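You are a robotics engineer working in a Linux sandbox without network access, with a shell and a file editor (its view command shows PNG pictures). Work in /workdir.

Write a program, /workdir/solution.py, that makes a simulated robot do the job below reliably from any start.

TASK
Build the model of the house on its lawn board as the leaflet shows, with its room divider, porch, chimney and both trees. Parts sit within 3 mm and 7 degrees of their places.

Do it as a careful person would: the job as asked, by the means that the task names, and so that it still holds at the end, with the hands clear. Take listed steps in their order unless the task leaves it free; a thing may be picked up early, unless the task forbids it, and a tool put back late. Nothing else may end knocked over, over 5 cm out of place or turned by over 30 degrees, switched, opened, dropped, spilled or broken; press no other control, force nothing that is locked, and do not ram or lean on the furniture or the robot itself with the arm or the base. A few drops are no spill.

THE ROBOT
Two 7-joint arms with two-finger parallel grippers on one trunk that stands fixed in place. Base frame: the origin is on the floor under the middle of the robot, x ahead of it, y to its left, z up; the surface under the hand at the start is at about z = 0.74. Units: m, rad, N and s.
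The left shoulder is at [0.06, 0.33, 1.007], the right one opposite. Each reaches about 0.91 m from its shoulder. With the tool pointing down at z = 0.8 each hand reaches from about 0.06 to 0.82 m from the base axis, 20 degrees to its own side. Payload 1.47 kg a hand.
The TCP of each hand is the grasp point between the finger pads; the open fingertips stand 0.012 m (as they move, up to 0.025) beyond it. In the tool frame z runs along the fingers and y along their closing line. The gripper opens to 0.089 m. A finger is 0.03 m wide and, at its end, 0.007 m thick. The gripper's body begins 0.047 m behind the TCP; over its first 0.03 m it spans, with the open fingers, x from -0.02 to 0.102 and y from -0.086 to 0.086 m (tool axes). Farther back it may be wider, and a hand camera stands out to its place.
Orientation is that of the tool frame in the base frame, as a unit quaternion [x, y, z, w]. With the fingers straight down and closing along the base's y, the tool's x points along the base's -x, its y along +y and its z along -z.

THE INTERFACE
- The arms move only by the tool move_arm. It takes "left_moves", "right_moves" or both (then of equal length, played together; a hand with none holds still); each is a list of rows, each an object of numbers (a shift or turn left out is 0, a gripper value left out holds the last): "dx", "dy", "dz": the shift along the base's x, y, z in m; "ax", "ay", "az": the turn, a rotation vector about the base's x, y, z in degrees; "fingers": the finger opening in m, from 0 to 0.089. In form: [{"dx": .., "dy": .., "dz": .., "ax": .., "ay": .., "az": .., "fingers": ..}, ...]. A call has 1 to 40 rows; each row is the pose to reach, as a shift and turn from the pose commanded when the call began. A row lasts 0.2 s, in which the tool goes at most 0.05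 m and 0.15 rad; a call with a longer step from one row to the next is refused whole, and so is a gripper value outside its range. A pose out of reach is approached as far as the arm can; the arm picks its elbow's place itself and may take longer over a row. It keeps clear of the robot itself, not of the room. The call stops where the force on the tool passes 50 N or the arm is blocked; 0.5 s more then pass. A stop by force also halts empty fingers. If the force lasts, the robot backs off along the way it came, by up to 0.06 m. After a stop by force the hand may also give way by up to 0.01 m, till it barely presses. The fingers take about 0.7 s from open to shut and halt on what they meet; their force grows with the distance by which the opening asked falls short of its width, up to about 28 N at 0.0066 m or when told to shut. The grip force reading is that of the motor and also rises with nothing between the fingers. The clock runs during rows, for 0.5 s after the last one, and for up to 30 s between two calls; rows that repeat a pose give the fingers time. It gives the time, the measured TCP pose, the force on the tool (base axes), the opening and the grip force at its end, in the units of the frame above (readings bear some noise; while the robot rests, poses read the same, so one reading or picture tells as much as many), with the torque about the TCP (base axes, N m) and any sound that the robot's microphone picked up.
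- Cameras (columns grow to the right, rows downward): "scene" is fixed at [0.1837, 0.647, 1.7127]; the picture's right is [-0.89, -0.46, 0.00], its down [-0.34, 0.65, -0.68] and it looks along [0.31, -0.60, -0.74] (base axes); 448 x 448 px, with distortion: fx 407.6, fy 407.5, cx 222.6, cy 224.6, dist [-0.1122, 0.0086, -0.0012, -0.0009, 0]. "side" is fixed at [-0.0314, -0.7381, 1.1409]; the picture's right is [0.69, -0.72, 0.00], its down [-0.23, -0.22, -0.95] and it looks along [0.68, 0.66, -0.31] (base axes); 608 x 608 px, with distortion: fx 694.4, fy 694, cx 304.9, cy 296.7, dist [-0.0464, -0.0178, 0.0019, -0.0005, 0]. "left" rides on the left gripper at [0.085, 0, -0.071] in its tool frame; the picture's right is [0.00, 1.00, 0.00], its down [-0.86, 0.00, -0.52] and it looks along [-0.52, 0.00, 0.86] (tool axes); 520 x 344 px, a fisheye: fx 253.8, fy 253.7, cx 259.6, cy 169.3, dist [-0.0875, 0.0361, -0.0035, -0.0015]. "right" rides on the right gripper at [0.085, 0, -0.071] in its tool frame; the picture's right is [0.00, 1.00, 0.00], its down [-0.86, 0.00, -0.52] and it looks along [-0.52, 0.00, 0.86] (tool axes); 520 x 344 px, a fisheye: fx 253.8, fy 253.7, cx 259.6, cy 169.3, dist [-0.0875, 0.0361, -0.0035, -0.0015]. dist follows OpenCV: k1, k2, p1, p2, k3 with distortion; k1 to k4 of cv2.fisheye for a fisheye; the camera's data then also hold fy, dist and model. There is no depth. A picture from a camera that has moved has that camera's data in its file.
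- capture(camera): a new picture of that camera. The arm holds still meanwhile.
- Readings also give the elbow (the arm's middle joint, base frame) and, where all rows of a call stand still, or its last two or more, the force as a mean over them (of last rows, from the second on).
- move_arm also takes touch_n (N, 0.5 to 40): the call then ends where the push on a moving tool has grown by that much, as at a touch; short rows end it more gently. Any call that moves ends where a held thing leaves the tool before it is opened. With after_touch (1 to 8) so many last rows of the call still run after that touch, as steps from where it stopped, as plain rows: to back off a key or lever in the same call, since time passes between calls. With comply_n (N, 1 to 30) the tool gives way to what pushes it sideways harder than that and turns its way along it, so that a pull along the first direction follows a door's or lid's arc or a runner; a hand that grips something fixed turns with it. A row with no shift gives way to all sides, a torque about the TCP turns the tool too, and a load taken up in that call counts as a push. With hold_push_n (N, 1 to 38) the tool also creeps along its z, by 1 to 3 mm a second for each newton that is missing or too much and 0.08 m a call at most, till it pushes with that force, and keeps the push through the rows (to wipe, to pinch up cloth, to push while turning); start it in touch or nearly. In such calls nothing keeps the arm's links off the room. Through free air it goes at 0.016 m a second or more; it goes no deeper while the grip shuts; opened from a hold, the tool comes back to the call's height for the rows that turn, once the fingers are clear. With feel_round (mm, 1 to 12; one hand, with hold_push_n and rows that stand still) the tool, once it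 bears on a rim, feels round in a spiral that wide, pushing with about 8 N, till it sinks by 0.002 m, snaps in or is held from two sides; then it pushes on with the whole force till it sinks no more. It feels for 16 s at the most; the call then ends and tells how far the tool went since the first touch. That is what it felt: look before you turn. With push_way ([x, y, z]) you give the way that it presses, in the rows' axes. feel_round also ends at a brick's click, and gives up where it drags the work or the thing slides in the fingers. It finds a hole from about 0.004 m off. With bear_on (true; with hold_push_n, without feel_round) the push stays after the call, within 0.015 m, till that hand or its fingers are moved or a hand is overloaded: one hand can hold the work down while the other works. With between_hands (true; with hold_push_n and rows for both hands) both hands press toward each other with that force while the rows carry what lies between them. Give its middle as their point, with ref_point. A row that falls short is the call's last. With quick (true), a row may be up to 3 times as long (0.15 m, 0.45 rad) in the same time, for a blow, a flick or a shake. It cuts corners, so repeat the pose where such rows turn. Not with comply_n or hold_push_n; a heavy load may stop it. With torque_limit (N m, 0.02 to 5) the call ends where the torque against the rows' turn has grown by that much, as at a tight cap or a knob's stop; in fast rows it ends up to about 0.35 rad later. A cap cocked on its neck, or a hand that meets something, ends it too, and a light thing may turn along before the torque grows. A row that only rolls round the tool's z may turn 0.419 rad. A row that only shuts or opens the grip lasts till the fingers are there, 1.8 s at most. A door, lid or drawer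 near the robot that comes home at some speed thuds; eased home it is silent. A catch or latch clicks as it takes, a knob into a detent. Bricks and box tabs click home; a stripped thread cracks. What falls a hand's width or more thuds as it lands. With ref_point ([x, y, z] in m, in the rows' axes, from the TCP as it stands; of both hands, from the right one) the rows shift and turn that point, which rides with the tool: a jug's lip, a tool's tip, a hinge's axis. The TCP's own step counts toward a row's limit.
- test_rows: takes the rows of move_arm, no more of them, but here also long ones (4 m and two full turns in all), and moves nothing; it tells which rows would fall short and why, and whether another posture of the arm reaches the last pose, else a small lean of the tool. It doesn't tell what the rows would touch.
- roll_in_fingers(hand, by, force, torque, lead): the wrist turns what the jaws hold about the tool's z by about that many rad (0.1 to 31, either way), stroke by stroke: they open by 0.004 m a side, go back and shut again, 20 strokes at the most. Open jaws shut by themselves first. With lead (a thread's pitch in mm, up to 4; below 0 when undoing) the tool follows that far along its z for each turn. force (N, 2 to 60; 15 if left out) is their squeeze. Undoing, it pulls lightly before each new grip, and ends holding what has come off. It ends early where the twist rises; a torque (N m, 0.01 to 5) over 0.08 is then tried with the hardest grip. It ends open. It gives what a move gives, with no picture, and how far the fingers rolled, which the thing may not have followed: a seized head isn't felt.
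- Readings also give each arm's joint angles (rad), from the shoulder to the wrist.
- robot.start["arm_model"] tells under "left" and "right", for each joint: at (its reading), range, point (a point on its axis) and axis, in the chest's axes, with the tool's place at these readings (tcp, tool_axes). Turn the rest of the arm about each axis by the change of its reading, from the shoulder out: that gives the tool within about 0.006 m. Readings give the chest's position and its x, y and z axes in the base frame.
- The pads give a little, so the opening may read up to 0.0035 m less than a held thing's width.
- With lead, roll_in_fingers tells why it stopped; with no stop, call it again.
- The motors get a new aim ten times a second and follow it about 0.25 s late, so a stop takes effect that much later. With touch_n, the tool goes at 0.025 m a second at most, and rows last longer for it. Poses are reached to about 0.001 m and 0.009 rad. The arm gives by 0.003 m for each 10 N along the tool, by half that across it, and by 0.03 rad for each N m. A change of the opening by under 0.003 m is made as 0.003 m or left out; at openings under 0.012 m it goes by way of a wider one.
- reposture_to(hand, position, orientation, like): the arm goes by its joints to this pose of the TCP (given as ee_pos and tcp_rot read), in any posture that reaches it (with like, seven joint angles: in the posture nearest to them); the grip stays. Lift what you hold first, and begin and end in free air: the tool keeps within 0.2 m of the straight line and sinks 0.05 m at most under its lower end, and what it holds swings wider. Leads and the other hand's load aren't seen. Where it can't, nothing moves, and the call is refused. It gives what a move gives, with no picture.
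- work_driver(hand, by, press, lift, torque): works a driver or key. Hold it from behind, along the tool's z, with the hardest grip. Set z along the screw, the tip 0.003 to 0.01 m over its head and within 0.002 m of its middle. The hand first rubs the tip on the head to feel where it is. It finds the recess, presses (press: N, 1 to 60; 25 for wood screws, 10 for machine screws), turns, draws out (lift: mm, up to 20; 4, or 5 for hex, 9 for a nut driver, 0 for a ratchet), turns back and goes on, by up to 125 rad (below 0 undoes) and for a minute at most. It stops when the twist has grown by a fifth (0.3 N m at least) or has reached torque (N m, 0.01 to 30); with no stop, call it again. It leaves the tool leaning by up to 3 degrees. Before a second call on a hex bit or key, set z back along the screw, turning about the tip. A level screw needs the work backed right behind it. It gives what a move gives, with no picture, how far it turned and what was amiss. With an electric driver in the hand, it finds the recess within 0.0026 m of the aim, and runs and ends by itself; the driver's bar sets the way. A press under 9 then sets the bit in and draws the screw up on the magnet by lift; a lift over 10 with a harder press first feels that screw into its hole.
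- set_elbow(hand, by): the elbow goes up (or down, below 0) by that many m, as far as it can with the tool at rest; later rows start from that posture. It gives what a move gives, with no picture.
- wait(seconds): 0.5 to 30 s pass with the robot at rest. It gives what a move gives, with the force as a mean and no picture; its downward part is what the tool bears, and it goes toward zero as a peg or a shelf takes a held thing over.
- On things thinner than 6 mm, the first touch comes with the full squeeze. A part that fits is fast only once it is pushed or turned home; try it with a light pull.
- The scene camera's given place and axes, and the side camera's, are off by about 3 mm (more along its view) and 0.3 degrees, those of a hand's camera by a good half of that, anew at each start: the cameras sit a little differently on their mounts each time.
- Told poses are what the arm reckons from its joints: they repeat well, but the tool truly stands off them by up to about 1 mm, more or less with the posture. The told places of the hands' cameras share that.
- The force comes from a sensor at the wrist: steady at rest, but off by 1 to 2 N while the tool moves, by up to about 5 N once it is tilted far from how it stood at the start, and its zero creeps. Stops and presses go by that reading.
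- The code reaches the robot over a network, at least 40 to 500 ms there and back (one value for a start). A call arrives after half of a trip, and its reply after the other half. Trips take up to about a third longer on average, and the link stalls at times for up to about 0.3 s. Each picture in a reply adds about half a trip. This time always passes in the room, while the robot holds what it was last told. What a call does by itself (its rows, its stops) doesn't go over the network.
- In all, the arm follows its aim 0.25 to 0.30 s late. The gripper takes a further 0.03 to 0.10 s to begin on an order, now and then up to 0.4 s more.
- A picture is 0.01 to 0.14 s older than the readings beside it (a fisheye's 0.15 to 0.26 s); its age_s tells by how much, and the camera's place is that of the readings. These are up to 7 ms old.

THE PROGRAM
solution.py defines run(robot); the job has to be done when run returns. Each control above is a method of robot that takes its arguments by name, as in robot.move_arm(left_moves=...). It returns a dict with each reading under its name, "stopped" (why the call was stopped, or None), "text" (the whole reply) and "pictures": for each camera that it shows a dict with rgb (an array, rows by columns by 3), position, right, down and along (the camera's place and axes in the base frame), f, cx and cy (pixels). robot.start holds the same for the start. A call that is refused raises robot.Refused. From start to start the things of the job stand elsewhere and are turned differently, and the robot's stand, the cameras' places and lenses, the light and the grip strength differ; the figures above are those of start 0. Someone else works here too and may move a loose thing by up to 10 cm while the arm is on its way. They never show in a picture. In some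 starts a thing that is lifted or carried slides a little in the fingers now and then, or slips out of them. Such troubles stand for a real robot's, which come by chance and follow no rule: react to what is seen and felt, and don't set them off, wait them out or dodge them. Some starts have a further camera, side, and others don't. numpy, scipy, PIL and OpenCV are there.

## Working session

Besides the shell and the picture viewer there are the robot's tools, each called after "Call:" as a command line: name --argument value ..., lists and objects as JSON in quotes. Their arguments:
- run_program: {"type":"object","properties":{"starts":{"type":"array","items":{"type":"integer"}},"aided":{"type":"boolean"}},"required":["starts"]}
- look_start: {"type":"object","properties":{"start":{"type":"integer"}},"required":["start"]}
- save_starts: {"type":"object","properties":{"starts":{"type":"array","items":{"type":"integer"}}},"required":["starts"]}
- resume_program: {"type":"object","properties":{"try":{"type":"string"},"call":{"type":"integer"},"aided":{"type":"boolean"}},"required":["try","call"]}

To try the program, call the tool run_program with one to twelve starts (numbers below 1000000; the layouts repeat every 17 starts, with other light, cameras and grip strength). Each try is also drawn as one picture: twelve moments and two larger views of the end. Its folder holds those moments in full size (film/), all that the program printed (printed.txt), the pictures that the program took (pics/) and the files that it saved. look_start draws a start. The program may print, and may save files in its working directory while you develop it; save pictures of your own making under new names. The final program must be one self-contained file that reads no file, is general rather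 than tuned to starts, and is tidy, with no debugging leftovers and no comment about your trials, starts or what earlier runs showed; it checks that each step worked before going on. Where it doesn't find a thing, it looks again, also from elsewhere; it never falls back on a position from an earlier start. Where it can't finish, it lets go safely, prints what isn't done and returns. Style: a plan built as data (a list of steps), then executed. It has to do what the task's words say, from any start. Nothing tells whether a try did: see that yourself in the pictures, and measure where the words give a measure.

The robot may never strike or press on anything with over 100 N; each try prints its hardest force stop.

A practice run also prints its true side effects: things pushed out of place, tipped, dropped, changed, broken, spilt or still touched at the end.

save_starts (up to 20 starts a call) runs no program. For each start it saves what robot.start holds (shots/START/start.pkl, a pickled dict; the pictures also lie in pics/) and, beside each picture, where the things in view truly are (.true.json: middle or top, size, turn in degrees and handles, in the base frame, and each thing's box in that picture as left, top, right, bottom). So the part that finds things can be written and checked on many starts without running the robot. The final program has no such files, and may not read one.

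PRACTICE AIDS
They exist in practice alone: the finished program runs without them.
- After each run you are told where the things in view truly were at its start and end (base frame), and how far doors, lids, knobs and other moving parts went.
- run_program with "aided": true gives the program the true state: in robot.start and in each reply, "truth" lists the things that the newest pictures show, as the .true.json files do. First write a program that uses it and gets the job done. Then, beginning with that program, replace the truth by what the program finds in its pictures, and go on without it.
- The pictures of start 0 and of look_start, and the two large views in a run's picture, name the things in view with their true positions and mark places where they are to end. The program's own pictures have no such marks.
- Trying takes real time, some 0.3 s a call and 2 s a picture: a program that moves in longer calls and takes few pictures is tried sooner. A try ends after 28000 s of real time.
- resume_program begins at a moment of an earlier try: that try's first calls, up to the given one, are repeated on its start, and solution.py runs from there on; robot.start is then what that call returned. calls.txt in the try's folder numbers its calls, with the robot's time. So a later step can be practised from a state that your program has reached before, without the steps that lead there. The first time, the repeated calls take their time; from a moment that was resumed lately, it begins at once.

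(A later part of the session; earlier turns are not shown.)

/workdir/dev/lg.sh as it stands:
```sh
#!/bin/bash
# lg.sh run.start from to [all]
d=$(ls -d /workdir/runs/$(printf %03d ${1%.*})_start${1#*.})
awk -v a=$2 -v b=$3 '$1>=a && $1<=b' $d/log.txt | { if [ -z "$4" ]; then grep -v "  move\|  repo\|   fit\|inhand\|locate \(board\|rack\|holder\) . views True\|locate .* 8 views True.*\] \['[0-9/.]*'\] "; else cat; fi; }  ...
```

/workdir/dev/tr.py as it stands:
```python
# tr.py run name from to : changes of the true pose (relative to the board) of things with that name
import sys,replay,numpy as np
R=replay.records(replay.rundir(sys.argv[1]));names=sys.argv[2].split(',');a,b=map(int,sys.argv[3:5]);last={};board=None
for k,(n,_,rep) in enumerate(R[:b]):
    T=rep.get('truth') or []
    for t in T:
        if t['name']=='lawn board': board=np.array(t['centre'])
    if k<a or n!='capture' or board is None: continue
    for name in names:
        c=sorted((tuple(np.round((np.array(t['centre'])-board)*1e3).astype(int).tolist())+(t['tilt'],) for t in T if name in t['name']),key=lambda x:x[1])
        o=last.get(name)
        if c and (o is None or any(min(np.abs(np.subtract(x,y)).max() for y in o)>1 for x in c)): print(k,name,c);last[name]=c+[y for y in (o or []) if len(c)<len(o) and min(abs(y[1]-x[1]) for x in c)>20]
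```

```bash
cd /workdir/dev; export OMP_NUM_THREADS=1 OPENBLAS_NUM_THREADS=1; W=250 ./lg.sh 21.131 0 420 | grep "locate canopy"; W=250 ./lg.sh 21.131 415 440 | grep "canopy"; W=250 ./lg.sh 21.132 0 345 | grep "canopy" ;  W=250 ./lg.sh 21.133 400 480 | grep "canopy" ; python3 fx.py 21.131:415:canopy 21.132:325:canopy 21.133:434:canopy 21.133:436:canopy
```

```text
 21 39 locate canopy 8 views True [480.2 -150.3 744.3] tilt 0 true[1.2 -0.3 -0.7] t0 NEW [205/0.97, 205/0.97, 202/0.97, 74/0.69, 53/0.97] 25.2s
 415 752 locate canopy 1 views True [479.2 -150.1 747.8] tilt 8 true[0.2 -0.1 2.8] t0 [-1.6 0.3 3.7 -13. -0.5 -179.1] [44/0.77, 57/0.82, 44/0.77, 18/0.70, 57/0.82, 44/0.77, 102/1.00, 57/0.82, 27/0.91] 3.3s
 415 752 locate canopy 1 views True [479.2 -150.1 747.8] tilt 8 true[0.2 -0.1 2.8] t0 [-1.6 0.3 3.7 -13. -0.5 -179.1] [44/0.77, 57/0.82, 44/0.77, 18/0.70, 57/0.82, 44/0.77, 102/1.00, 57/0.82, 27/0.91] 3.3s
 415 752 PRINT canopy: it has moved
 421 765 TAKE canopy left tilt 2/10 stretch 0.86/0.87 hold [1.6 0. 14.1] to [577.4 -98.6 809.5]
 425 780 locate canopy 1 views True [480.3 -150.3 744.6] tilt 0 true[1.3 -0.3 -0.4] t0 [1.8 -0.2 -3.3 0.4 -8.3 0.2] [94/0.98] 0.1s
 425 780 PRINT canopy: it has moved
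 431 792 TAKE canopy right tilt 0/0 stretch 0.59/0.76 hold [0. 0. 18.2] to [577.6 -99. 809.8]
 434 808 locate canopy 1 views True [479. -150.8 744.6] tilt 0 true[-0. -0.8 -0.4] t0 [-1.3 -0.5 0. 0. -0. -0.4] [67/0.85] 0.2s
 436 811 locate canopy 1 views True [480.2 -150.5 744.7] tilt 0 true[1.2 -0.5 -0.3] t0 [1.2 0.3 0.1 -0. -0.1 0.3] [178/0.99] 0.2s
 20 28 locate canopy 8 views True [462.1 -18.3 744. ] tilt 0 true[2.1 -1.3 -1. ] t0 NEW [122/0.89, 118/0.88, 122/0.89, 124/0.89, 115/0.88, 10/0.61] 15.2s
 322 507 STEP 13 build canopy real 857 cpu 147
 322 507 TAKE canopy right tilt 0/0 stretch 0.67/0.76 hold [0. -0. 18.2] to [575.9 -100.7 809.7]
 325 518 locate canopy 1 views True [455.5 -13.6 744.5] tilt 0 true[-4.5 3.4 -0.5] t0 [-6.7 4.7 0.5 -0. -0. 0.1] [98/0.99] 0.1s
 325 518 PRINT canopy: it has moved
 332 528 TAKE canopy left tilt 0/0 stretch 0.69/0.93 hold [-0. -0. 18.2] to [575.7 -101.2 810.3]
 336 542 locate canopy 1 views True [458.6 -18.1 744.5] tilt 0 true[-1.4 -1.1 -0.5] t0 [3.1 -4.4 -0. -0. 0. -0. ] [124/1.00] 0.2s
 338 545 locate canopy 1 views True [458.1 -16.6 745. ] tilt 0 true[-1.9 0.4 0. ] t0 [-0.5 1.4 0.5 -0. -0.1 0.1] [132/0.95] 0.3s
 431 680 STEP 13 build canopy real 1050 cpu 160
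 431 680 TAKE canopy right tilt 0/0 stretch 0.70/0.91 hold [0. 0. 18.2] to [605. 51.7 807.7]
 434 692 locate canopy 1 views True [572.8 -464.8 745.6] tilt 0 true[-0.2 1.2 0.6] t0 [0. 1.7 0.4 -0.1 0. 0.2] [56/0.82] 0.2s
 436 695 locate canopy 1 views True [575.4 -507.3 745.4] tilt 0 true[-4.6 20.7 0.4] t0 [2.7 -42.5 -0.2 -0.1 -0.2 -0.1] [93/0.83, 38/0.68, 93/0.83, 15/0.58, 89/0.83, 11/0.51, 85/0.82, ] 5.8s
 436 695 locate canopy 1 views True [575.4 -507.3 745.4] tilt 0 true[-4.6 20.7 0.4] t0 [-0. -0. -0. 0. 0. 0.] [91/0.83] 0.3s
 436 695 PRINT canopy: it has moved
 444 712 TAKE canopy right tilt 0/0 stretch 0.72/0.91 hold [0. 0. 18.2] to [605.1 51. 808.9]
 447 725 locate canopy 1 views True [579.8 -532.2 745.6] tilt 0 true[-1.2 0.8 0.6] t0 [4.3 -24.9 0.2 0.3 -0.1 -177.9] [6/0.53, 120/0.99, 124/1.00, 22/0.74, 46/0.84, 97/1.00, 120/0.99, 99/1.00, 15/0.88, 5/0.67] 4.1s
 447 725 PRINT canopy: it has moved
 454 738 TAKE canopy right tilt 10/10 stretch 0.68/0.86 hold [-2.6 0. 19.5] to [605.1 51.6 808.7]
 457 751 locate canopy 1 views True [580.5 -532.3 745.6] tilt 0 true[-0.5 0.7 0.6] t0 [0.7 -0.1 0. -0. -0. 0.1] [120/1.00] 0.2s
 459 754 locate canopy 1 views True [578.7 -533. 745.1] tilt 0 true[-2.3 -0. 0.1] t0 [-1.8 -0.7 -0.5 -0. -0.1 -0.1] [150/0.98] 0.2s
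 470 774 sight canopy on board [0.4 -53.6 91.1] lean [-0. 4.3] yaw 89.7 true[-3.3 0.5 0.1] t5
 475 781 sight canopy on board [0.9 -57.4 70.8] lean [-0.2 0.1] yaw 90.1 true[-2.8 -0.3 -0.3] t1
 480 788 sight canopy on board [-0.8 -56.5 58.9] lean [0.4 0.1] yaw 90.1 true[-3.4 -0.7 -0.8] t1
21.131:415:canopy 99/128 c0.98(1,0) 108/132 c0.97(1,0) 99/128 c0.98(1,0) 36/153 c0.83(7,0) 56/80 c0.95(58,82) 18/70 c0.66p(36,90) 28/74 c0.59p(46,90) 108/132 c0.97(1,0) 99/128 c0.98(1,0) 105/105 c0.97(3,8) 108/132 c0.97(1,0) 128/140 c0.94(10,28) => [3. 8.] {((0.479, -0.15, 0.745), 0)}
21.132:325:canopy 104/105 c0.97(6,0) => [6. 0.] {((0.46, -0.017, 0.745), 0)}
21.133:434:canopy 108/132 c0.95(1,0) => [1. 0.] {((0.573, -0.466, 0.745), 0)}
21.133:436:canopy 55/194 c0.43(65,0) 192/231 c0.85(21,0) 80/230 c0.60(31,0) 156/229 c0.77(37,88) 24/161 c0.48(43,90) 18/112 c0.35(67,90) 46/179 c0.51(65,90) 192/231 c0.85(21,0) 115/199 c0.70(27,8) 16/137 c0.17(95,57) 5/70 c0.14(99,90) 21/136 c0.17(87,89) 100/231 c0.70(23,0) 192/231 c0.81(21,0) 21/115 c0.29(91,90) 112/228 c0.79(29,90) 25/172 c0.54(59,90) 27/140 c0.53(58,90) 116/228 c0.76(22,8) 190/231 c0.81(21,1) 15/97 c0.15(116,73) 18/100 c0.16(107,56) 25/170 c0.16(88,66) => [21.  0.] {((0.58, -0.528, 0.745), 0)}
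```

View /workdir/view/a.png

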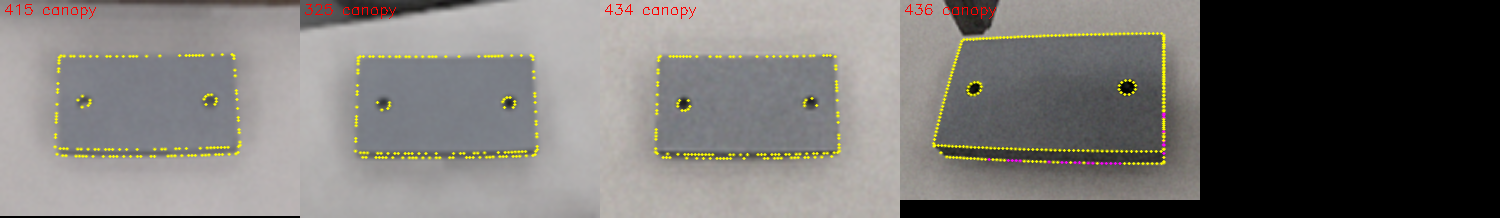

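```bash
cd /workdir/dev; export OMP_NUM_THREADS=1 OPENBLAS_NUM_THREADS=1; W=200 ./lg.sh 21.131 488 545 | grep -v confirm; python3 tr.py 21.131 roof 480 560; echo; W=200 ./lg.sh 21.126 600 640 | grep -v "confirm [dgwc]"; python3 tr.py 21.126 chimney 590 680
```

```text
 488 913 text move_arm stopped in row 13 (right hand): the force on the tool changed by as much as was asked; the commanded pose now lies on the rows line, as far along as the tool got
 490 913 sight canopy on board [0.7 -53.1 47.1] lean [0.1 0.6] yaw 90.2 true[-0.6 1.1 -0. ] t1
 491 921 grip r 0.089 w88.8 F [0.0, 0.0, -0.1]
 494 923 STEP 14 build roof real 1469 cpu 238
 494 923 TAKE roof right tilt 0/0 stretch 0.83/0.89 hold [0. 0. 78.6] to [655.2 -99.5 816.9]
 499 932 locate roof 1 views True [666.7 -419.8 771. ] tilt 0 true[0.7 1.2 -0. ] t0 [-0. 1.9 -0.1 0.2 -0. 0.1] [128/0.97] 0.3s
 501 935 locate roof 1 views True [666.3 -420.1 772. ] tilt 0 true[0.3 0.9 1. ] t0 [-0.4 -0.3 1. -0. -0. -0. ] [171/0.95] 0.2s
 505 940 grip r 0 w0.0 F [0.0, 0.0, -0.3]
 505 940 PRINT roof: the fingers closed on 0.0 mm
 506 942 grip r 0.012 w12.0 F [0.2, -0.1, -0.2]
482 roof [(36, -321, 21, 0)]
512 roof [(9, -389, 21, 0)]

 605 1308 sight chimney on board [51. 49. 134.4] lean [-0.3 0.9] yaw 89.8 true[-1.2 0.5 -4.4] t1
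 612 1320 sight chimney on board [50.3 50.3 100.5] lean [0.1 -0.1] yaw 90.0 true[-0.7 -0.5 -4.2] t0
 620 1336 sight chimney on board [49.7 55. 3.9] lean [0.1 -0.1] yaw 90.0 true[-1.2 -0.2 -4.2] t0
 625 1350 text move_arm stopped in row 11 (right hand): the force on the tool changed by as much as was asked; the commanded pose now lies on the rows line, as far along as the tool got
 628 1352 sight chimney on board [49.4 56.5 -4.4] lean [-0.1 -0.6] yaw 90.2 true[0.7 0.6 -4.8] t1
 629 1358 grip r 0.033 w32.8 F [0.6, -1.0, 0.1]
 633 1362 PRINT chimney: it did not stay in its place
 634 1367 grip r 0.044800000000000006 w44.9 F [0.6, -0.9, -0.2]
590 chimney [(-8, -320, 0, 89)]
604 chimney [(51, -52, 218, 1)]
611 chimney [(51, -51, 184, 0)]
619 chimney [(53, -52, 87, 0)]
627 chimney [(51, -53, 79, 1)]
632 chimney [(53, -51, 79, 3)]
660 chimney [(50, -52, 87, 2)]
667 chimney [(50, -52, 92, 0)]
674 chimney [(50, -51, 79, 1)]
675 chimney [(52, -50, 74, 1)]
678 chimney [(50, -51, 84, 1)]
```

```bash
cd /workdir/dev; export OMP_NUM_THREADS=1 OPENBLAS_NUM_THREADS=1; W=170 ./lg.sh 21.133 480 800 | grep -v "confirm [dgw]" | grep -v "text move_arm stopped" | head -90;  echo; W=200 ./lg.sh 21.136 500 545 | grep -v "confirm [dgw]"; python3 tr.py 21.136 column 490 600
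```

```text
 480 788 sight canopy on board [-0.8 -56.5 58.9] lean [0.4 0.1] yaw 90.1 true[-3.4 -0.7 -0.8] t1
 487 799 sight canopy on board [-0.9 -54.9 46. ] lean [0. -0.7] yaw 90.0 true[-2.3 -0.5 -0.4] t0
 488 804 grip r 0.089 w88.7 F [0.1, 1.0, 0.5]
 492 806 confirm canopy size 11082 see 0.02 share 0.94 [-0.1 0.3 -0.6 -0.2 -1.1 -0.1] true[-1.4 -0.2 -0.1] t0
 492 806 STEP 14 build roof real 1240 cpu 199
 492 806 TAKE roof right tilt 20/20 stretch 0.97/0.94 hold [33.4 0. 80.2] to [683.7 51.2 816.6]
 497 816 locate fir 1 views True [554.1 -354.2 755.3] tilt 101 true[-0.9 -1.2 0.3] t101 [1.7 -1.7 -0. 0. -0. 0. ] [40/1.00] 0.2s
 497 816 locate roof 1 views True [777.7 -300. 771.8] tilt 0 true[-1.3 -1. 0.8] t0 [-1.4 -0.8 0. 0. -0. 0.1] [132/1.00] 0.4s
 499 819 locate fir 1 views True [554.8 -355. 755.2] tilt 101 true[-0.2 -2. 0.2] t101 [0.7 -1. -0. -0. 0. -0.1] [36/0.96] 0.2s
 499 819 locate roof 1 views True [778.1 -300.5 772.2] tilt 0 true[-0.9 -1.5 1.2] t0 [0.4 -0.4 0.4 0. 0. 0.1] [152/0.99] 0.4s
 503 824 grip r 0 w9.9 F [0.0, 1.0, 0.0]
 508 834 grip r 0 w0.0 F [-0.2, 1.7, -0.2]
 508 834 PRINT roof: FORCED DROP
 509 836 grip r 0.012 w12.1 F [-0.2, 1.5, -0.3]
 531 873 locate roof 8 views True [698.9 -16.6 850.3] tilt 10 true[0.9 -1.6 0.3] t11 NEW [237/0.77, 80/0.61, 190/0.73, 55/0.54, 244/0.78, 125/0.68, 43/0.50, ] 70.9s
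 538 914 confirm canopy size 2249 see 0.14 share 0.36 LOST 
 559 953 locate canopy 8 views True [598.6 52.1 811.7] tilt 6 true[0.6 0.1 -1.3] t9 NEW [3/0.52, 341/0.91, 38/0.56, 116/0.71] 6.2s
 559 953 TAKE roof right tilt 25/30 stretch 0.91/0.69 hold [38.8 -0. 80.9] to [689.2 -426.1 740.3]
 561 964 locate roof 1 views True [696.9 -15.9 850.8] tilt 11 true[-1.1 -0.9 0.8] t11 [-0.6 0.8 2. 0.5 -2.9 1.3] [131/0.97] 0.6s
 563 966 locate roof 1 views True [697.2 -16.5 850.7] tilt 11 true[-0.8 -1.5 0.7] t11 [0.3 -0.5 -0.1 0.1 0.1 -0.1] [133/0.96] 0.6s
 567 972 grip r 0 w9.9 F [-0.1, 1.5, -0.3]
 576 990 grip r 0.0206 w20.5 F [-0.4, 2.0, 1.3]
 578 992 locate roof 1 views True [690.5 -425.8 771.9] tilt 0 true[-1.5 0.2 0.9] t0 [-1. 0.2 -0.2 0. 0.3 0.2] [29/1.00] 0.1s
 578 992 TAKE canopy left tilt 6/0 stretch 0.79/0.83 hold [0. -0. 14.2] to [605.4 50.9 808.4]
 583 1002 locate fir 1 views True [552.4 -349.4 755.3] tilt 101 true[-2.6 3.6 0.3] t101 [-1.8 4. 0.1 0. -0. -0.2] [33/0.93] 0.2s
 583 1002 locate canopy 1 views True [594.2 52.1 811.8] tilt 22 true[-3.8 0.1 -1.2] t9 [-3. -0.1 0.4 -0.4 -16. -0.3] [97/0.97] 0.3s
 583 1002 PRINT roof: it has moved
 589 1009 confirm column size 163 see 0.00 share 0.60 [0. -0. -0. 0. -0. 0.] true[1.6 -0.9 0.6] t9
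 589 1009 confirm column size 155 see 0.00 share 0.60 [-0. 0. -0. -0. -0. -0.] true[1.9 0.2 0.5] t9
 589 1009 TAKE canopy left tilt 12/10 stretch 0.74/0.90 hold [-1.6 0. 14.1] to [604.3 52.1 808.6]
 593 1020 locate fir 1 views True [550.9 -354.3 755.3] tilt 101 true[-4.1 -1.3 0.3] t101 [-1.5 -4.9 0. -0. 0. 0.1] [23/0.87] 0.0s
 593 1020 locate canopy 1 views True [597.7 50. 812.8] tilt 14 true[-0.3 -2. -0.2] t9 [2.8 -2.1 0.8 -0.4 7.8 -0.4] [103/0.97] 0.1s
 595 1023 locate canopy 1 views True [596. 52. 811.7] tilt 10 true[-2. 0. -1.3] t9 [-2.1 2.1 -1.2 0.3 4.5 0.4] [125/0.92] 0.1s
 595 1023 PRINT roof: it has moved
 602 1033 confirm column size 160 see 0.00 share 0.60 [0. 0. 0. -0. 0. -0.] true[1.8 -0.4 0.5] t9
 602 1033 confirm column size 145 see 0.00 share 0.60 [-0. 0. 0. -0. -0. 0.] true[2.1 0.7 0.4] t9
 602 1033 TAKE canopy right tilt 10/0 stretch 0.85/0.91 hold [-0. -0. 14.2] to [604.5 52.7 808.5]
 605 1044 locate canopy 1 views True [595.9 52.4 812.3] tilt 10 true[-2.1 0.4 -0.7] t9 [-0. 0.4 0.6 -0.3 -0.4 0.2] [108/0.98] 0.1s
 607 1047 locate maple 1 views True [620.6 -207.6 782.6] tilt 0 true[-1.4 0.4 0.6] t0 [-0.4 0.6 -0.2 -0.2 -0.7 0. ] [16/1.00] 0.0s
 607 1047 locate canopy 1 views True [595.3 52.4 812.5] tilt 10 true[-2.7 0.4 -0.5] t9 [-0.6 -0. 0.2 0.3 0.3 0. ] [92/0.87] 0.3s
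 611 1052 grip r 0 w80.0 F [-0.8, 1.0, 1.0]
 617 1059 sight canopy on board [-1.1 -54.4 61.8] lean [0.3 1.3] yaw -90.1 true[-2.8 -0.6 0.5] t1
 622 1065 sight canopy on board [0.7 -57.1 70.7] lean [0.2 0.2] yaw -90.2 true[-2.3 -0.1 0.7] t0
 629 1074 sight canopy on board [0.6 -56.4 59.9] lean [-0.4 -0.2] yaw -90.1 true[-2.7 0. -0.1] t0
 637 1086 sight canopy on board [-1.6 -53.3 55.1] lean [0.4 -1.1] yaw -89.8 true[-2.8 0.3 0.4] t1
 641 1091 sight canopy on board [-0.8 -55.1 56.2] lean [0.1 0.2] yaw -89.7 true[-2.6 -0.6 0.3] t0
 648 1102 sight canopy on board [-0.8 -54.1 54.6] lean [0.2 -0.7] yaw -90.3 true[-2.5 0. 0.5] t1
 652 1107 sight canopy on board [0.3 -55.7 57.6] lean [0.1 -0.4] yaw -90.3 true[-3. 0.2 0.4] t1
 657 1114 sight canopy on board [1.8 -55.6 55. ] lean [0.1 -0.7] yaw -89.9 true[-2.1 -0.4 1.1] t1
 660 1119 sight canopy on board [2.1 -56.4 60.4] lean [0.1 -0.1] yaw -89.8 true[-2.5 0.3 0.3] t0
 668 1130 sight canopy on board [-0.9 -53.6 54. ] lean [-0. -1.] yaw -90.1 true[-2.8 -0.1 0.1] t1
 672 1135 sight canopy on board [-0.4 -54.3 58.4] lean [-0.6 -0.8] yaw -90.1 true[-3.2 0.4 -0. ] t1
 680 1147 sight canopy on board [-0.4 -53.3 54.4] lean [0.1 -0.9] yaw -90.1 true[-2.7 -0.4 -0.3] t0
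 684 1152 sight canopy on board [-0.5 -55.1 57.4] lean [-0.2 -0.1] yaw -90.1 true[-2.6 0. 0.1] t0
 690 1162 sight canopy on board [-0.4 -54.3 53.7] lean [0.3 -1.3] yaw -89.8 true[-2.3 -0.6 0.4] t1
 694 1167 sight canopy on board [-0.1 -55.1 59.2] lean [-0. -0.4] yaw -89.6 true[-2.9 0.2 0.3] t1
 702 1178 sight canopy on board [3.1 -53.1 55.2] lean [0.4 -1.4] yaw -90.1 true[-2.7 0.1 0.4] t1
 706 1183 sight canopy on board [3.3 -54.6 56.6] lean [0. -0.5] yaw -89.9 true[-3.1 -0.4 0.4] t0
 712 1193 sight canopy on board [-2.4 -54. 53.8] lean [-0.2 -0.8] yaw -89.8 true[-2.7 0.1 0.2] t1
 716 1198 sight canopy on board [-2.4 -55.1 59.4] lean [-0. -0.3] yaw -89.8 true[-2.5 -0. 1.1] t0
 717 1203 PRINT canopy: it does not go home
 723 1207 sight canopy on board [0.2 -53.9 107.1] lean [0.1 -0.6] yaw -90.0 true[-2.6 -0.6 0.4] t0
 729 1216 sight canopy on board [0.2 -58.2 70. ] lean [0.1 -0.1] yaw -89.9 true[-3.2 0.3 -0.2] t0
 736 1224 sight canopy on board [0.2 -58.1 58.1] lean [0.2 0.2] yaw -90.2 true[-2.8 0.3 -0.2] t1
 742 1234 sight canopy on board [-0.5 -53.3 54.9] lean [0. -0.8] yaw -90.1 true[-2.9 -0.2 0.1] t0
 746 1239 sight canopy on board [-0.2 -55.1 56.3] lean [-0.2 0.2] yaw -89.9 true[-2.5 -0. -0. ] t0
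 752 1249 sight canopy on board [-0.7 -54.3 53.3] lean [-0.4 -0.8] yaw -90.0 true[-2.5 0.1 0.2] t1
 756 1254 sight canopy on board [-0.3 -54.9 61.4] lean [-0.2 -0.3] yaw -90.0 true[-2.8 0.5 -0. ] t0
 763 1264 sight canopy on board [0.4 -54.1 53.7] lean [0.2 -0.9] yaw -89.9 true[-2.6 0.1 0.4] t1
 767 1269 sight canopy on board [0. -55.2 59.9] lean [0.4 -0.9] yaw -89.9 true[-2.2 0. 0.7] t1
 775 1281 sight canopy on board [-0.4 -54.1 53.2] lean [-0.2 -0.9] yaw -90.0 true[-2. -0.3 -0.1] t1
 779 1286 sight canopy on board [-0.2 -54.8 59.9] lean [-0. -0.6] yaw -89.9 true[-2.7 -0.4 0.3] t1
 786 1296 sight canopy on board [0.8 -53.8 47.2] lean [0.2 -0.5] yaw -90.0 true[-2.3 0.4 0.2] t0
 787 1301 grip r 0.089 w88.7 F [-0.8, 0.9, 0.5]
 791 1304 confirm canopy size 9721 see 0.07 share 0.92 [0.2 -0.3 -0.6 0.1 -1.7 -0.1] true[-1.7 -0.7 0.5] t0
 791 1304 TAKE roof right tilt 20/20 stretch 0.74/0.94 hold [33.4 0. 80.2] to [684.3 51. 817.5]
 796 1314 locate roof 1 views True [693.6 -425.4 772.1] tilt 0 true[1.6 0.6 1.1] t0 [3.1 0.4 0.3 -0. 0. -0.1] [17/1.00] 0.1s
 798 1316 locate roof 1 views True [693.3 -425.3 773.2] tilt 0 true[1.3 0.7 2.2] t0 [-0.3 0.1 1.1 -0.2 -0.1 0. ] [30/1.00] 0.2s

 502 925 grip r 0 w9.9 F [0.1, 0.1, 0.3]
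 508 932 sight column on board [28.7 -52.6 43. ] lean [0.1 -0.1] yaw 45.1 true[-2.8 1.5 -0.8] t1
 515 942 sight column on board [26.8 -54.4 3.5] lean [0.1 -0.1] yaw 45.1 true[-2.6 1.2 -0.2] t1
 520 953 text move_arm stopped in row 13 (right hand): the force on the tool changed by as much as was asked; the commanded pose now lies on the rows line, as far along as the tool got
 522 953 sight column on board [27.1 -54.4 -8.7] lean [-0. -0.1] yaw 45.1 true[-2.5 1.8 -0.4] t1
 523 957 grip r 0.020999999999999998 w20.8 F [0.2, 0.2, 0.4]
 526 959 confirm column size 663 see 0.00 share 0.45 LOST 
 526 959 PRINT column: it did not stay in its place
 527 962 grip r 0.032799999999999996 w32.7 F [0.1, 0.2, 0.1]
493 column [(-148, -325, 32, 0), (-54, 28, 34, 0)]
507 column [(-52, -29, 86, 1), (-54, 28, 34, 0)]
514 column [(-54, -27, 46, 1), (-54, 28, 34, 0)]
521 column [(-54, -28, 34, 1), (-54, 28, 34, 0)]
```

```bash
cd /workdir; cat src/1_geometry.py; sed -n 1,120p src/2_models.py
```

```text
"""Builds the model house on its lawn board, in the order of the leaflet.

The program keeps a small 3D model of every part, fits these models to the pictures of the
two hand cameras, and plans each grasp against them.  Lengths are in metres, except in the
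part drawings and wherever MM stands beside a number.
"""
import itertools
from contextlib import suppress
from copy import copy
from dataclasses import dataclass
from functools import cached_property, lru_cache

import cv2
import numpy as np
from scipy.optimize import linprog
from scipy.spatial import ConvexHull
from scipy.spatial.transform import Rotation

MM = 1e-3
X, Y, Z = np.eye(3)
HANDS = ("left", "right")


class Trouble(Exception):
    """A step did not work out as planned."""


# ---------------------------------------------------------------------------- geometry

def unit(vectors):
    return vectors / (np.linalg.norm(vectors, axis=-1, keepdims=True) + 1e-12)


def turn(vectors):
    """Rotation matrices of rotation vectors."""
    return Rotation.from_rotvec(vectors).as_matrix()


def turn_vector(matrices):
    return Rotation.from_matrix(matrices).as_rotvec()


def about(axis, degrees):
    return turn(np.radians(degrees) * np.asarray(axis, float))


def pose(position=(0, 0, 0), rotation=np.eye(3)):
    matrix = np.eye(4)
    matrix[:3, :3], matrix[:3, 3] = rotation, position
    return matrix


def inverse(frame):
    return pose(-frame[:3, :3].T @ frame[:3, 3], frame[:3, :3].T)


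def apply(frame, points):
    return points @ frame[:3, :3].T + frame[:3, 3]


def shifted(frame, shift):
    return pose(frame[:3, 3] + shift, frame[:3, :3])


def turned(frame, rotation, pivot):
    return pose(pivot + rotation @ (frame[:3, 3] - pivot), rotation @ frame[:3, :3])


def between(first, second, share):
    rotation = turn(share * turn_vector(second[:3, :3] @ first[:3, :3].T)) @ first[:3, :3]
    return pose((1 - share) * first[:3, 3] + share * second[:3, 3], rotation)


def trace(corners, step, angle=7.5):
    """Poses in small steps along straight lines through these ones, without the first."""
    path = []
    for first, second in zip(corners, corners[1:]):
        count = int(np.max(np.divide(gap(first, second), (step, angle)))) + 1
        path += [between(first, second, (k + 1) / count) for k in range(count)]
    return path


def gap(first, second):
    """Distance and angle in degrees between two poses."""
    angle = np.linalg.norm(turn_vector(second[:3, :3] @ first[:3, :3].T))
    return np.linalg.norm(second[:3, 3] - first[:3, 3]), np.degrees(angle)


def slant(first, second):
    """Angle in degrees between two unit vectors."""
    return np.degrees(np.arccos(np.clip(first @ second, -1, 1)))


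def swing(first, second):
    """The smallest rotation that takes one unit vector to another."""
    return about(unit(np.cross(first, second)), slant(first, second))


def upright(frame):
    return pose(frame[:3, 3], swing(frame[:3, 2], Z) @ frame[:3, :3])


class Solid:
    """A convex body of one colour, given by its corners in millimetres."""

    def __init__(self, corners, colour):
        self.corners, self.colour = np.array(corners, float) * MM, colour
        hull = ConvexHull(self.corners)
        normals = hull.equations[:, :3]
        kinds, face = np.unique(np.argmax(normals @ normals.T > 0.99999, axis=1), return_inverse=True)
        self.planes = hull.equations[kinds]
        self.triangles, self.normals = self.corners[hull.simplices], normals
        self.edges = [(*self.corners[np.delete(hull.simplices[i], k)], normals[i], normals[j])
                      for i, others in enumerate(hull.neighbors) for k, j in enumerate(others)
                      if face[i] < face[j]]


def box(xs, ys, zs, colour):
    return Solid(list(itertools.product(xs, ys, zs)), colour)


def plate(outline, ys, colour):
    """A plate with this outline in x and z."""
    return Solid([(x, y, z) for x, z in outline for y in ys], colour)


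def lathe(profile, colour, middle=(0, 0), sides=20):
    """A round body from pairs of radius and height."""
    angles = np.arange(sides) * 2 * np.pi / sides
    return Solid([(middle[0] + r * np.cos(a), middle[1] + r * np.sin(a), z)
                  for r, z in profile for a in angles], colour)


class Shape:
    """A union of solids, with points along its edges and on its surface."""

    def __init__(self, solids, spacing=3 * MM):
        self.planes = np.vstack([solid.planes for solid in solids])
        counts = [len(solid.planes) for solid in solids]
        self.firsts = np.cumsum([0] + counts[:-1])
        self.owner = np.repeat(np.arange(len(solids)), counts)
        self.colours = np.array([COLOUR_NAMES.index(solid.colour) for solid in solids])
        corners = np.vstack([solid.corners for solid in solids])
        self.hull = corners[ConvexHull(corners).vertices]
        self.middle = (corners.min(0) + corners.max(0)) / 2
        self.radius = np.linalg.norm(corners - self.middle, axis=1).max()
        random = np.random.default_rng(0)
        self._sample_edges(solids, spacing, random)
        self._sample_surface(solids, spacing, random)

    def _sample_edges(self, solids, spacing, random):
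        rows = []
        for start, end, first, second in (edge for solid in solids for edge in solid.edges):
            length = np.linalg.norm(end - start)
            count = max(1, round(length / spacing * 2))
            for share in (np.arange(count) + 0.5) / count:
                rows.append([*(start + share * (end - start)), *unit(end - start), *first, *second,
                             length / count * random.random() ** -1])
        rows = np.array(rows)
        rows = rows[self.depth(rows[:, :3]) > -0.3 * MM]
        self.edge_points, self.edge_ways = rows[:, :3], rows[:, 3:6]
        self.edge_normals, self.edge_rank = (rows[:, 6:9], rows[:, 9:12]), rows[:, 12]
        self.edge_sharp = np.sum(rows[:, 6:9] * rows[:, 9:12], axis=1) < 0.8

    def _sample_surface(self, solids, spacing, random):
        triangles = np.vstack([solid.triangles for solid in solids])
        normals = np.vstack([solid.normals for solid in solids])
        colours = np.repeat(self.colours, [len(solid.triangles) for solid in solids])
        sides = triangles[:, 1:] - triangles[:, :1]
        areas = np.linalg.norm(np.cross(sides[:, 0], sides[:, 1]), axis=1) / 2
        count = max(600, int(areas.sum() / spacing ** 2))
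        chosen = random.choice(len(areas), count, p=areas / areas.sum())
        points = np.einsum("nk,nkd->nd", random.dirichlet(np.ones(3), count), triangles[chosen])
        outer = self.depth(points + 0.01 * MM * normals[chosen]) > 0
        self.points, self.normals = points[outer], normals[chosen][outer]
        self.point_colours, self.area = colours[chosen][outer], areas.sum() * outer.mean()
        self.cloud = np.vstack([self.points, self.edge_points[self.edge_sharp][::2], self.hull])
        self.centre = self.points.mean(axis=0)

    def facing(self, way):
        """Points on the faces and edges that are turned some way."""
        edges = np.maximum(*(normals @ way for normals in self.edge_normals)) > 0.3
        return np.vstack([self.points[self.normals @ way > 0.3], self.edge_points[edges]])

    def depth(self, points):
        """Roughly how far the points lie outside the shape; below zero they are inside."""
        heights = points @ self.planes[:, :3].T + self.planes[:, 3]
        return np.maximum.reduceat(heights, self.firsts, axis=1).min(axis=1)

    def cast(self, origin, ways):
        """Distance, colour and surface normal where rays meet the shape."""
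        slopes = ways @ self.planes[:, :3].T
        slopes[slopes == 0] = 1e-12
        reach = -(origin @ self.planes[:, :3].T + self.planes[:, 3]) / slopes
        entries = np.where(slopes < 0, reach, -np.inf)
        enter = np.maximum.reduceat(entries, self.firsts, axis=1)
        leave = np.minimum.reduceat(np.where(slopes > 0, reach, np.inf), self.firsts, axis=1)
        enter[(enter > leave) | (enter < 0)] = np.inf
        solid = enter.argmin(axis=1)
        plane = np.where(self.owner == solid[:, None], entries, -np.inf).argmax(axis=1)
        return enter.min(axis=1), self.colours[solid], self.planes[plane, :3]


def within(corners, frame, cloud, margin):
    """Those points of a cloud that lie in the box round some corners, in the frame of these corners."""
    outer = apply(frame, corners)
    for axis in (2, 1, 0):
        values = cloud[:, axis]
        cloud = cloud[(values > outer[:, axis].min() - 2 * abs(margin)) & (values < outer[:, axis].max() + 2 * abs(margin))]
    points = apply(inverse(frame), cloud)
    return points[np.all((points > corners.min(axis=0) - margin) & (points < corners.max(axis=0) + margin), axis=1)]


def touches(shape, frame, cloud, margin):
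    points = within(shape.hull, frame, cloud, margin)
    return bool(len(points)) and shape.depth(points).min() < margin


# ---------------------------------------------------------------------------- the kit

# Mean and spread of log(red / green), log(blue / green) and log brightness, against the table.
COLOURS = {
    "table": (0.0, 0.0, -0.1, 0.018, 0.018, 0.17),
    "lawn": (-0.26, -0.5, -0.45, 0.03, 0.05, 0.18),
    "soil": (0.2, -0.2, -1.35, 0.06, 0.09, 0.2),
    "floor": (0.23, -0.4, -0.2, 0.025, 0.04, 0.2),
    "white": (0.01, -0.045, 0.0, 0.018, 0.028, 0.28),
    "hole": (0.15, -0.28, -1.3, 0.15, 0.2, 0.45),
    "wood": (0.2, -0.32, -0.3, 0.03, 0.045, 0.28),
    "yellow": (0.22, -0.96, -0.45, 0.04, 0.13, 0.28),
    "cream": (0.06, -0.15, -0.25, 0.027, 0.04, 0.33),
    "blue": (-0.13, 0.09, -0.45, 0.027, 0.03, 0.3),
    "pane": (-0.05, 0.04, -0.8, 0.06, 0.07, 0.33),
    "red": (0.8, -0.15, -0.8, 0.13, 0.1, 0.3),
    "brick": (0.47, -0.14, -0.7, 0.08, 0.045, 0.25),
    "stone": (0.0, -0.03, -0.2, 0.018, 0.022, 0.25),
    "slate": (-0.05, 0.08, -0.65, 0.02, 0.027, 0.22),
    "orange": (0.5, -0.63, -0.5, 0.05, 0.07, 0.28),
    "bark": (0.22, -0.25, -0.85, 0.07, 0.08, 0.28),
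    "needles": (-0.33, -0.24, -0.9, 0.05, 0.05, 0.25),
    "black": (0.01, -0.03, -1.4, 0.04, 0.06, 0.25),
}
COLOUR_NAMES = list(COLOURS)

FOOT = 8            # how deep a foot goes into its slot
BOARD_HEIGHT = 20
STAND_HEIGHT = 18
PITCH = 36 / 55     # slope of the roof
RIDGE = 48.5        # height of the roof's underside, at the ridge, over its lowest edge


def patch(xs, ys, colour, layer=1):
    """A coloured rectangle on a level face."""
    return box(xs, ys, (-1, 0.02 * layer), colour)


def bore(middle, radius):
    return lathe([(radius, -1), (radius, 0.06)], "hole", middle, sides=12)


def slot(middle, length, width=8):
    (x, y), a, b = middle, length / 2 + 0.1, width / 2 + 0.1
    return patch((x - a, x + a), (y - b, y + b), "hole", layer=3)


def tab(middle, length, width=8, colour="wood", height=FOOT + 1):
    rings = [(-1, 0), (0, 3), (0, height)]
    return Solid([(middle + i * (length / 2 + less), j * (width / 2 + less), z)
                  for less, z in rings for i in (-1, 1) for j in (-1, 1)], colour)


def window(x):
    return box((x - 10.8, x + 10.8), (-4.1, 4.1), (34.3, 58), "pane")


def post(radius, height, colour):
    return lathe([(radius - 1, 0), (radius, 3), (radius, height)], colour)


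def board_shape():
    solids = [box((-150, 150), (-100, 100), (-BOARD_HEIGHT, 0), "soil"),
              patch((-150, 150), (-100, 100), "lawn"), patch((-85.2, 85.2), (-30.1, 80.1), "floor", 2),
              patch((-40.2, 40.2), (-72, -30.1), "white", 2), patch((-16.2, 16.2), (-100, -72), "white", 2),
              slot((0, 76), 120), slot((0, -26), 16), slot((-35, 25), 8, 60), slot((50, 53), 18, 18)]
    for side in (-1, 1):
        solids += [slot((81 * side, 25), 8, 80), slot((43 * side, -26), 40),
                   bore((28 * side, -54), 5.2), bore((122 * side, -55), 4.1)]
    return Shape(solids, spacing=5 * MM)


def roof_shape():
    def slab(section, side, ys, colour):
        return Solid([(x, side * y, RIDGE - PITCH * y + z) for x, z in section for y in ys], colour)

    solids = [box((-96, 96), (-4.8, 4.8), (RIDGE, 63), "slate"),
              slab(itertools.product((40, 60), (4.6, 5.7)), 1, (18, 38), "hole")]
    for side in (-1, 1):
        solids.append(slab(itertools.product((-96, 96), (0, 5.6)), side, (0, 66.2), "slate"))
        solids += [slab([(86 * end, 1), (92 * end, 1), (92 * end, -5.2), (91 * end, -5.2)], side, (0, 66), "white")
                   for end in (-1, 1)]
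    return Shape(solids, spacing=4 * MM)


def make_shapes():
    ball = [(19 * np.sin(a), 45 - 19 * np.cos(a)) for a in np.linspace(0.15, np.pi - 0.15, 10)]
    tiers = [[(17, 26.3), (17, 34.3), (8.5, 46)], [(13.5, 44.5), (13.5, 51.5), (7, 66)],
             [(9, 64), (9, 69.5), (2.5, 85)]]
    return {
        "board": board_shape(),
        "rack": Shape([box((-82, 82), (-110, 110), (-STAND_HEIGHT, 0), "wood"),
                       slot((0, -88), 60), slot((-43, -44), 40), slot((43, -44), 40),
                       slot((0, 0), 120), slot((0, 44), 80), slot((0, 88), 80)], spacing=5 * MM),
        "holder": Shape([box((-80, 80), (-50, 50), (-STAND_HEIGHT, 0), "wood"),
                         slot((-56, -28), 16), bore((0, -28), 5.2), bore((56, -28), 5.2),
                         bore((-56, 28), 4.1), bore((0, 28), 4.1), slot((56, 28), 18, 18)], spacing=4 * MM),
        "divider": Shape([box((-46.5, 46.5), (-4, 4), (FOOT, 68), "yellow"), tab(0, 60)]),
        "door": Shape([box((-12, 12), (-4, 4), (FOOT, 52), "red"), tab(0, 16)], spacing=2 * MM),
        "doorway wall": Shape([box((-76.5, -13), (-4, 4), (FOOT, 75), "cream"),
                               box((13, 76.5), (-4, 4), (FOOT, 75), "cream"),
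                               box((-20, 20), (-4, 4), (54, 75), "cream"),
                               tab(-43, 40), tab(43, 40), window(-52), window(52)]),
        "window wall": Shape([box((-76.5, 76.5), (-4, 4), (FOOT, 75), "cream"), tab(0, 120),
                              window(-50), window(0), window(50)]),
        "gable": Shape([plate([(-55, FOOT), (55, FOOT), (55, 75), (0, 111), (-55, 75)], (-4, 4), "blue"),
                        tab(0, 80), window(0)]),
        "column": Shape([post(5, 56, "white"), lathe([(2.6, 55), (2.6, 61.5), (1.8, 64)], "white", sides=12)],
                        spacing=2 * MM),
        "canopy": Shape([box((-23, 23), (-40, 40), (0, 10), "slate")]
                        + [lathe([(2.9, -0.06), (2.9, 10.06)], "hole", (0, y), 12) for y in (-28, 28)]),
        "roof": roof_shape(),
        "chimney": Shape([tab(0, 17.7, 17.7, "brick", 132), box((-11, 11), (-11, 11), (130.5, 136), "stone")]),
        "maple": Shape([post(4, 28, "bark"), lathe(ball, "orange", sides=24)], spacing=2 * MM),
        "fir": Shape([post(4, 28, "bark")] + [lathe(tier, "needles") for tier in tiers], spacing=2 * MM),
    }
```

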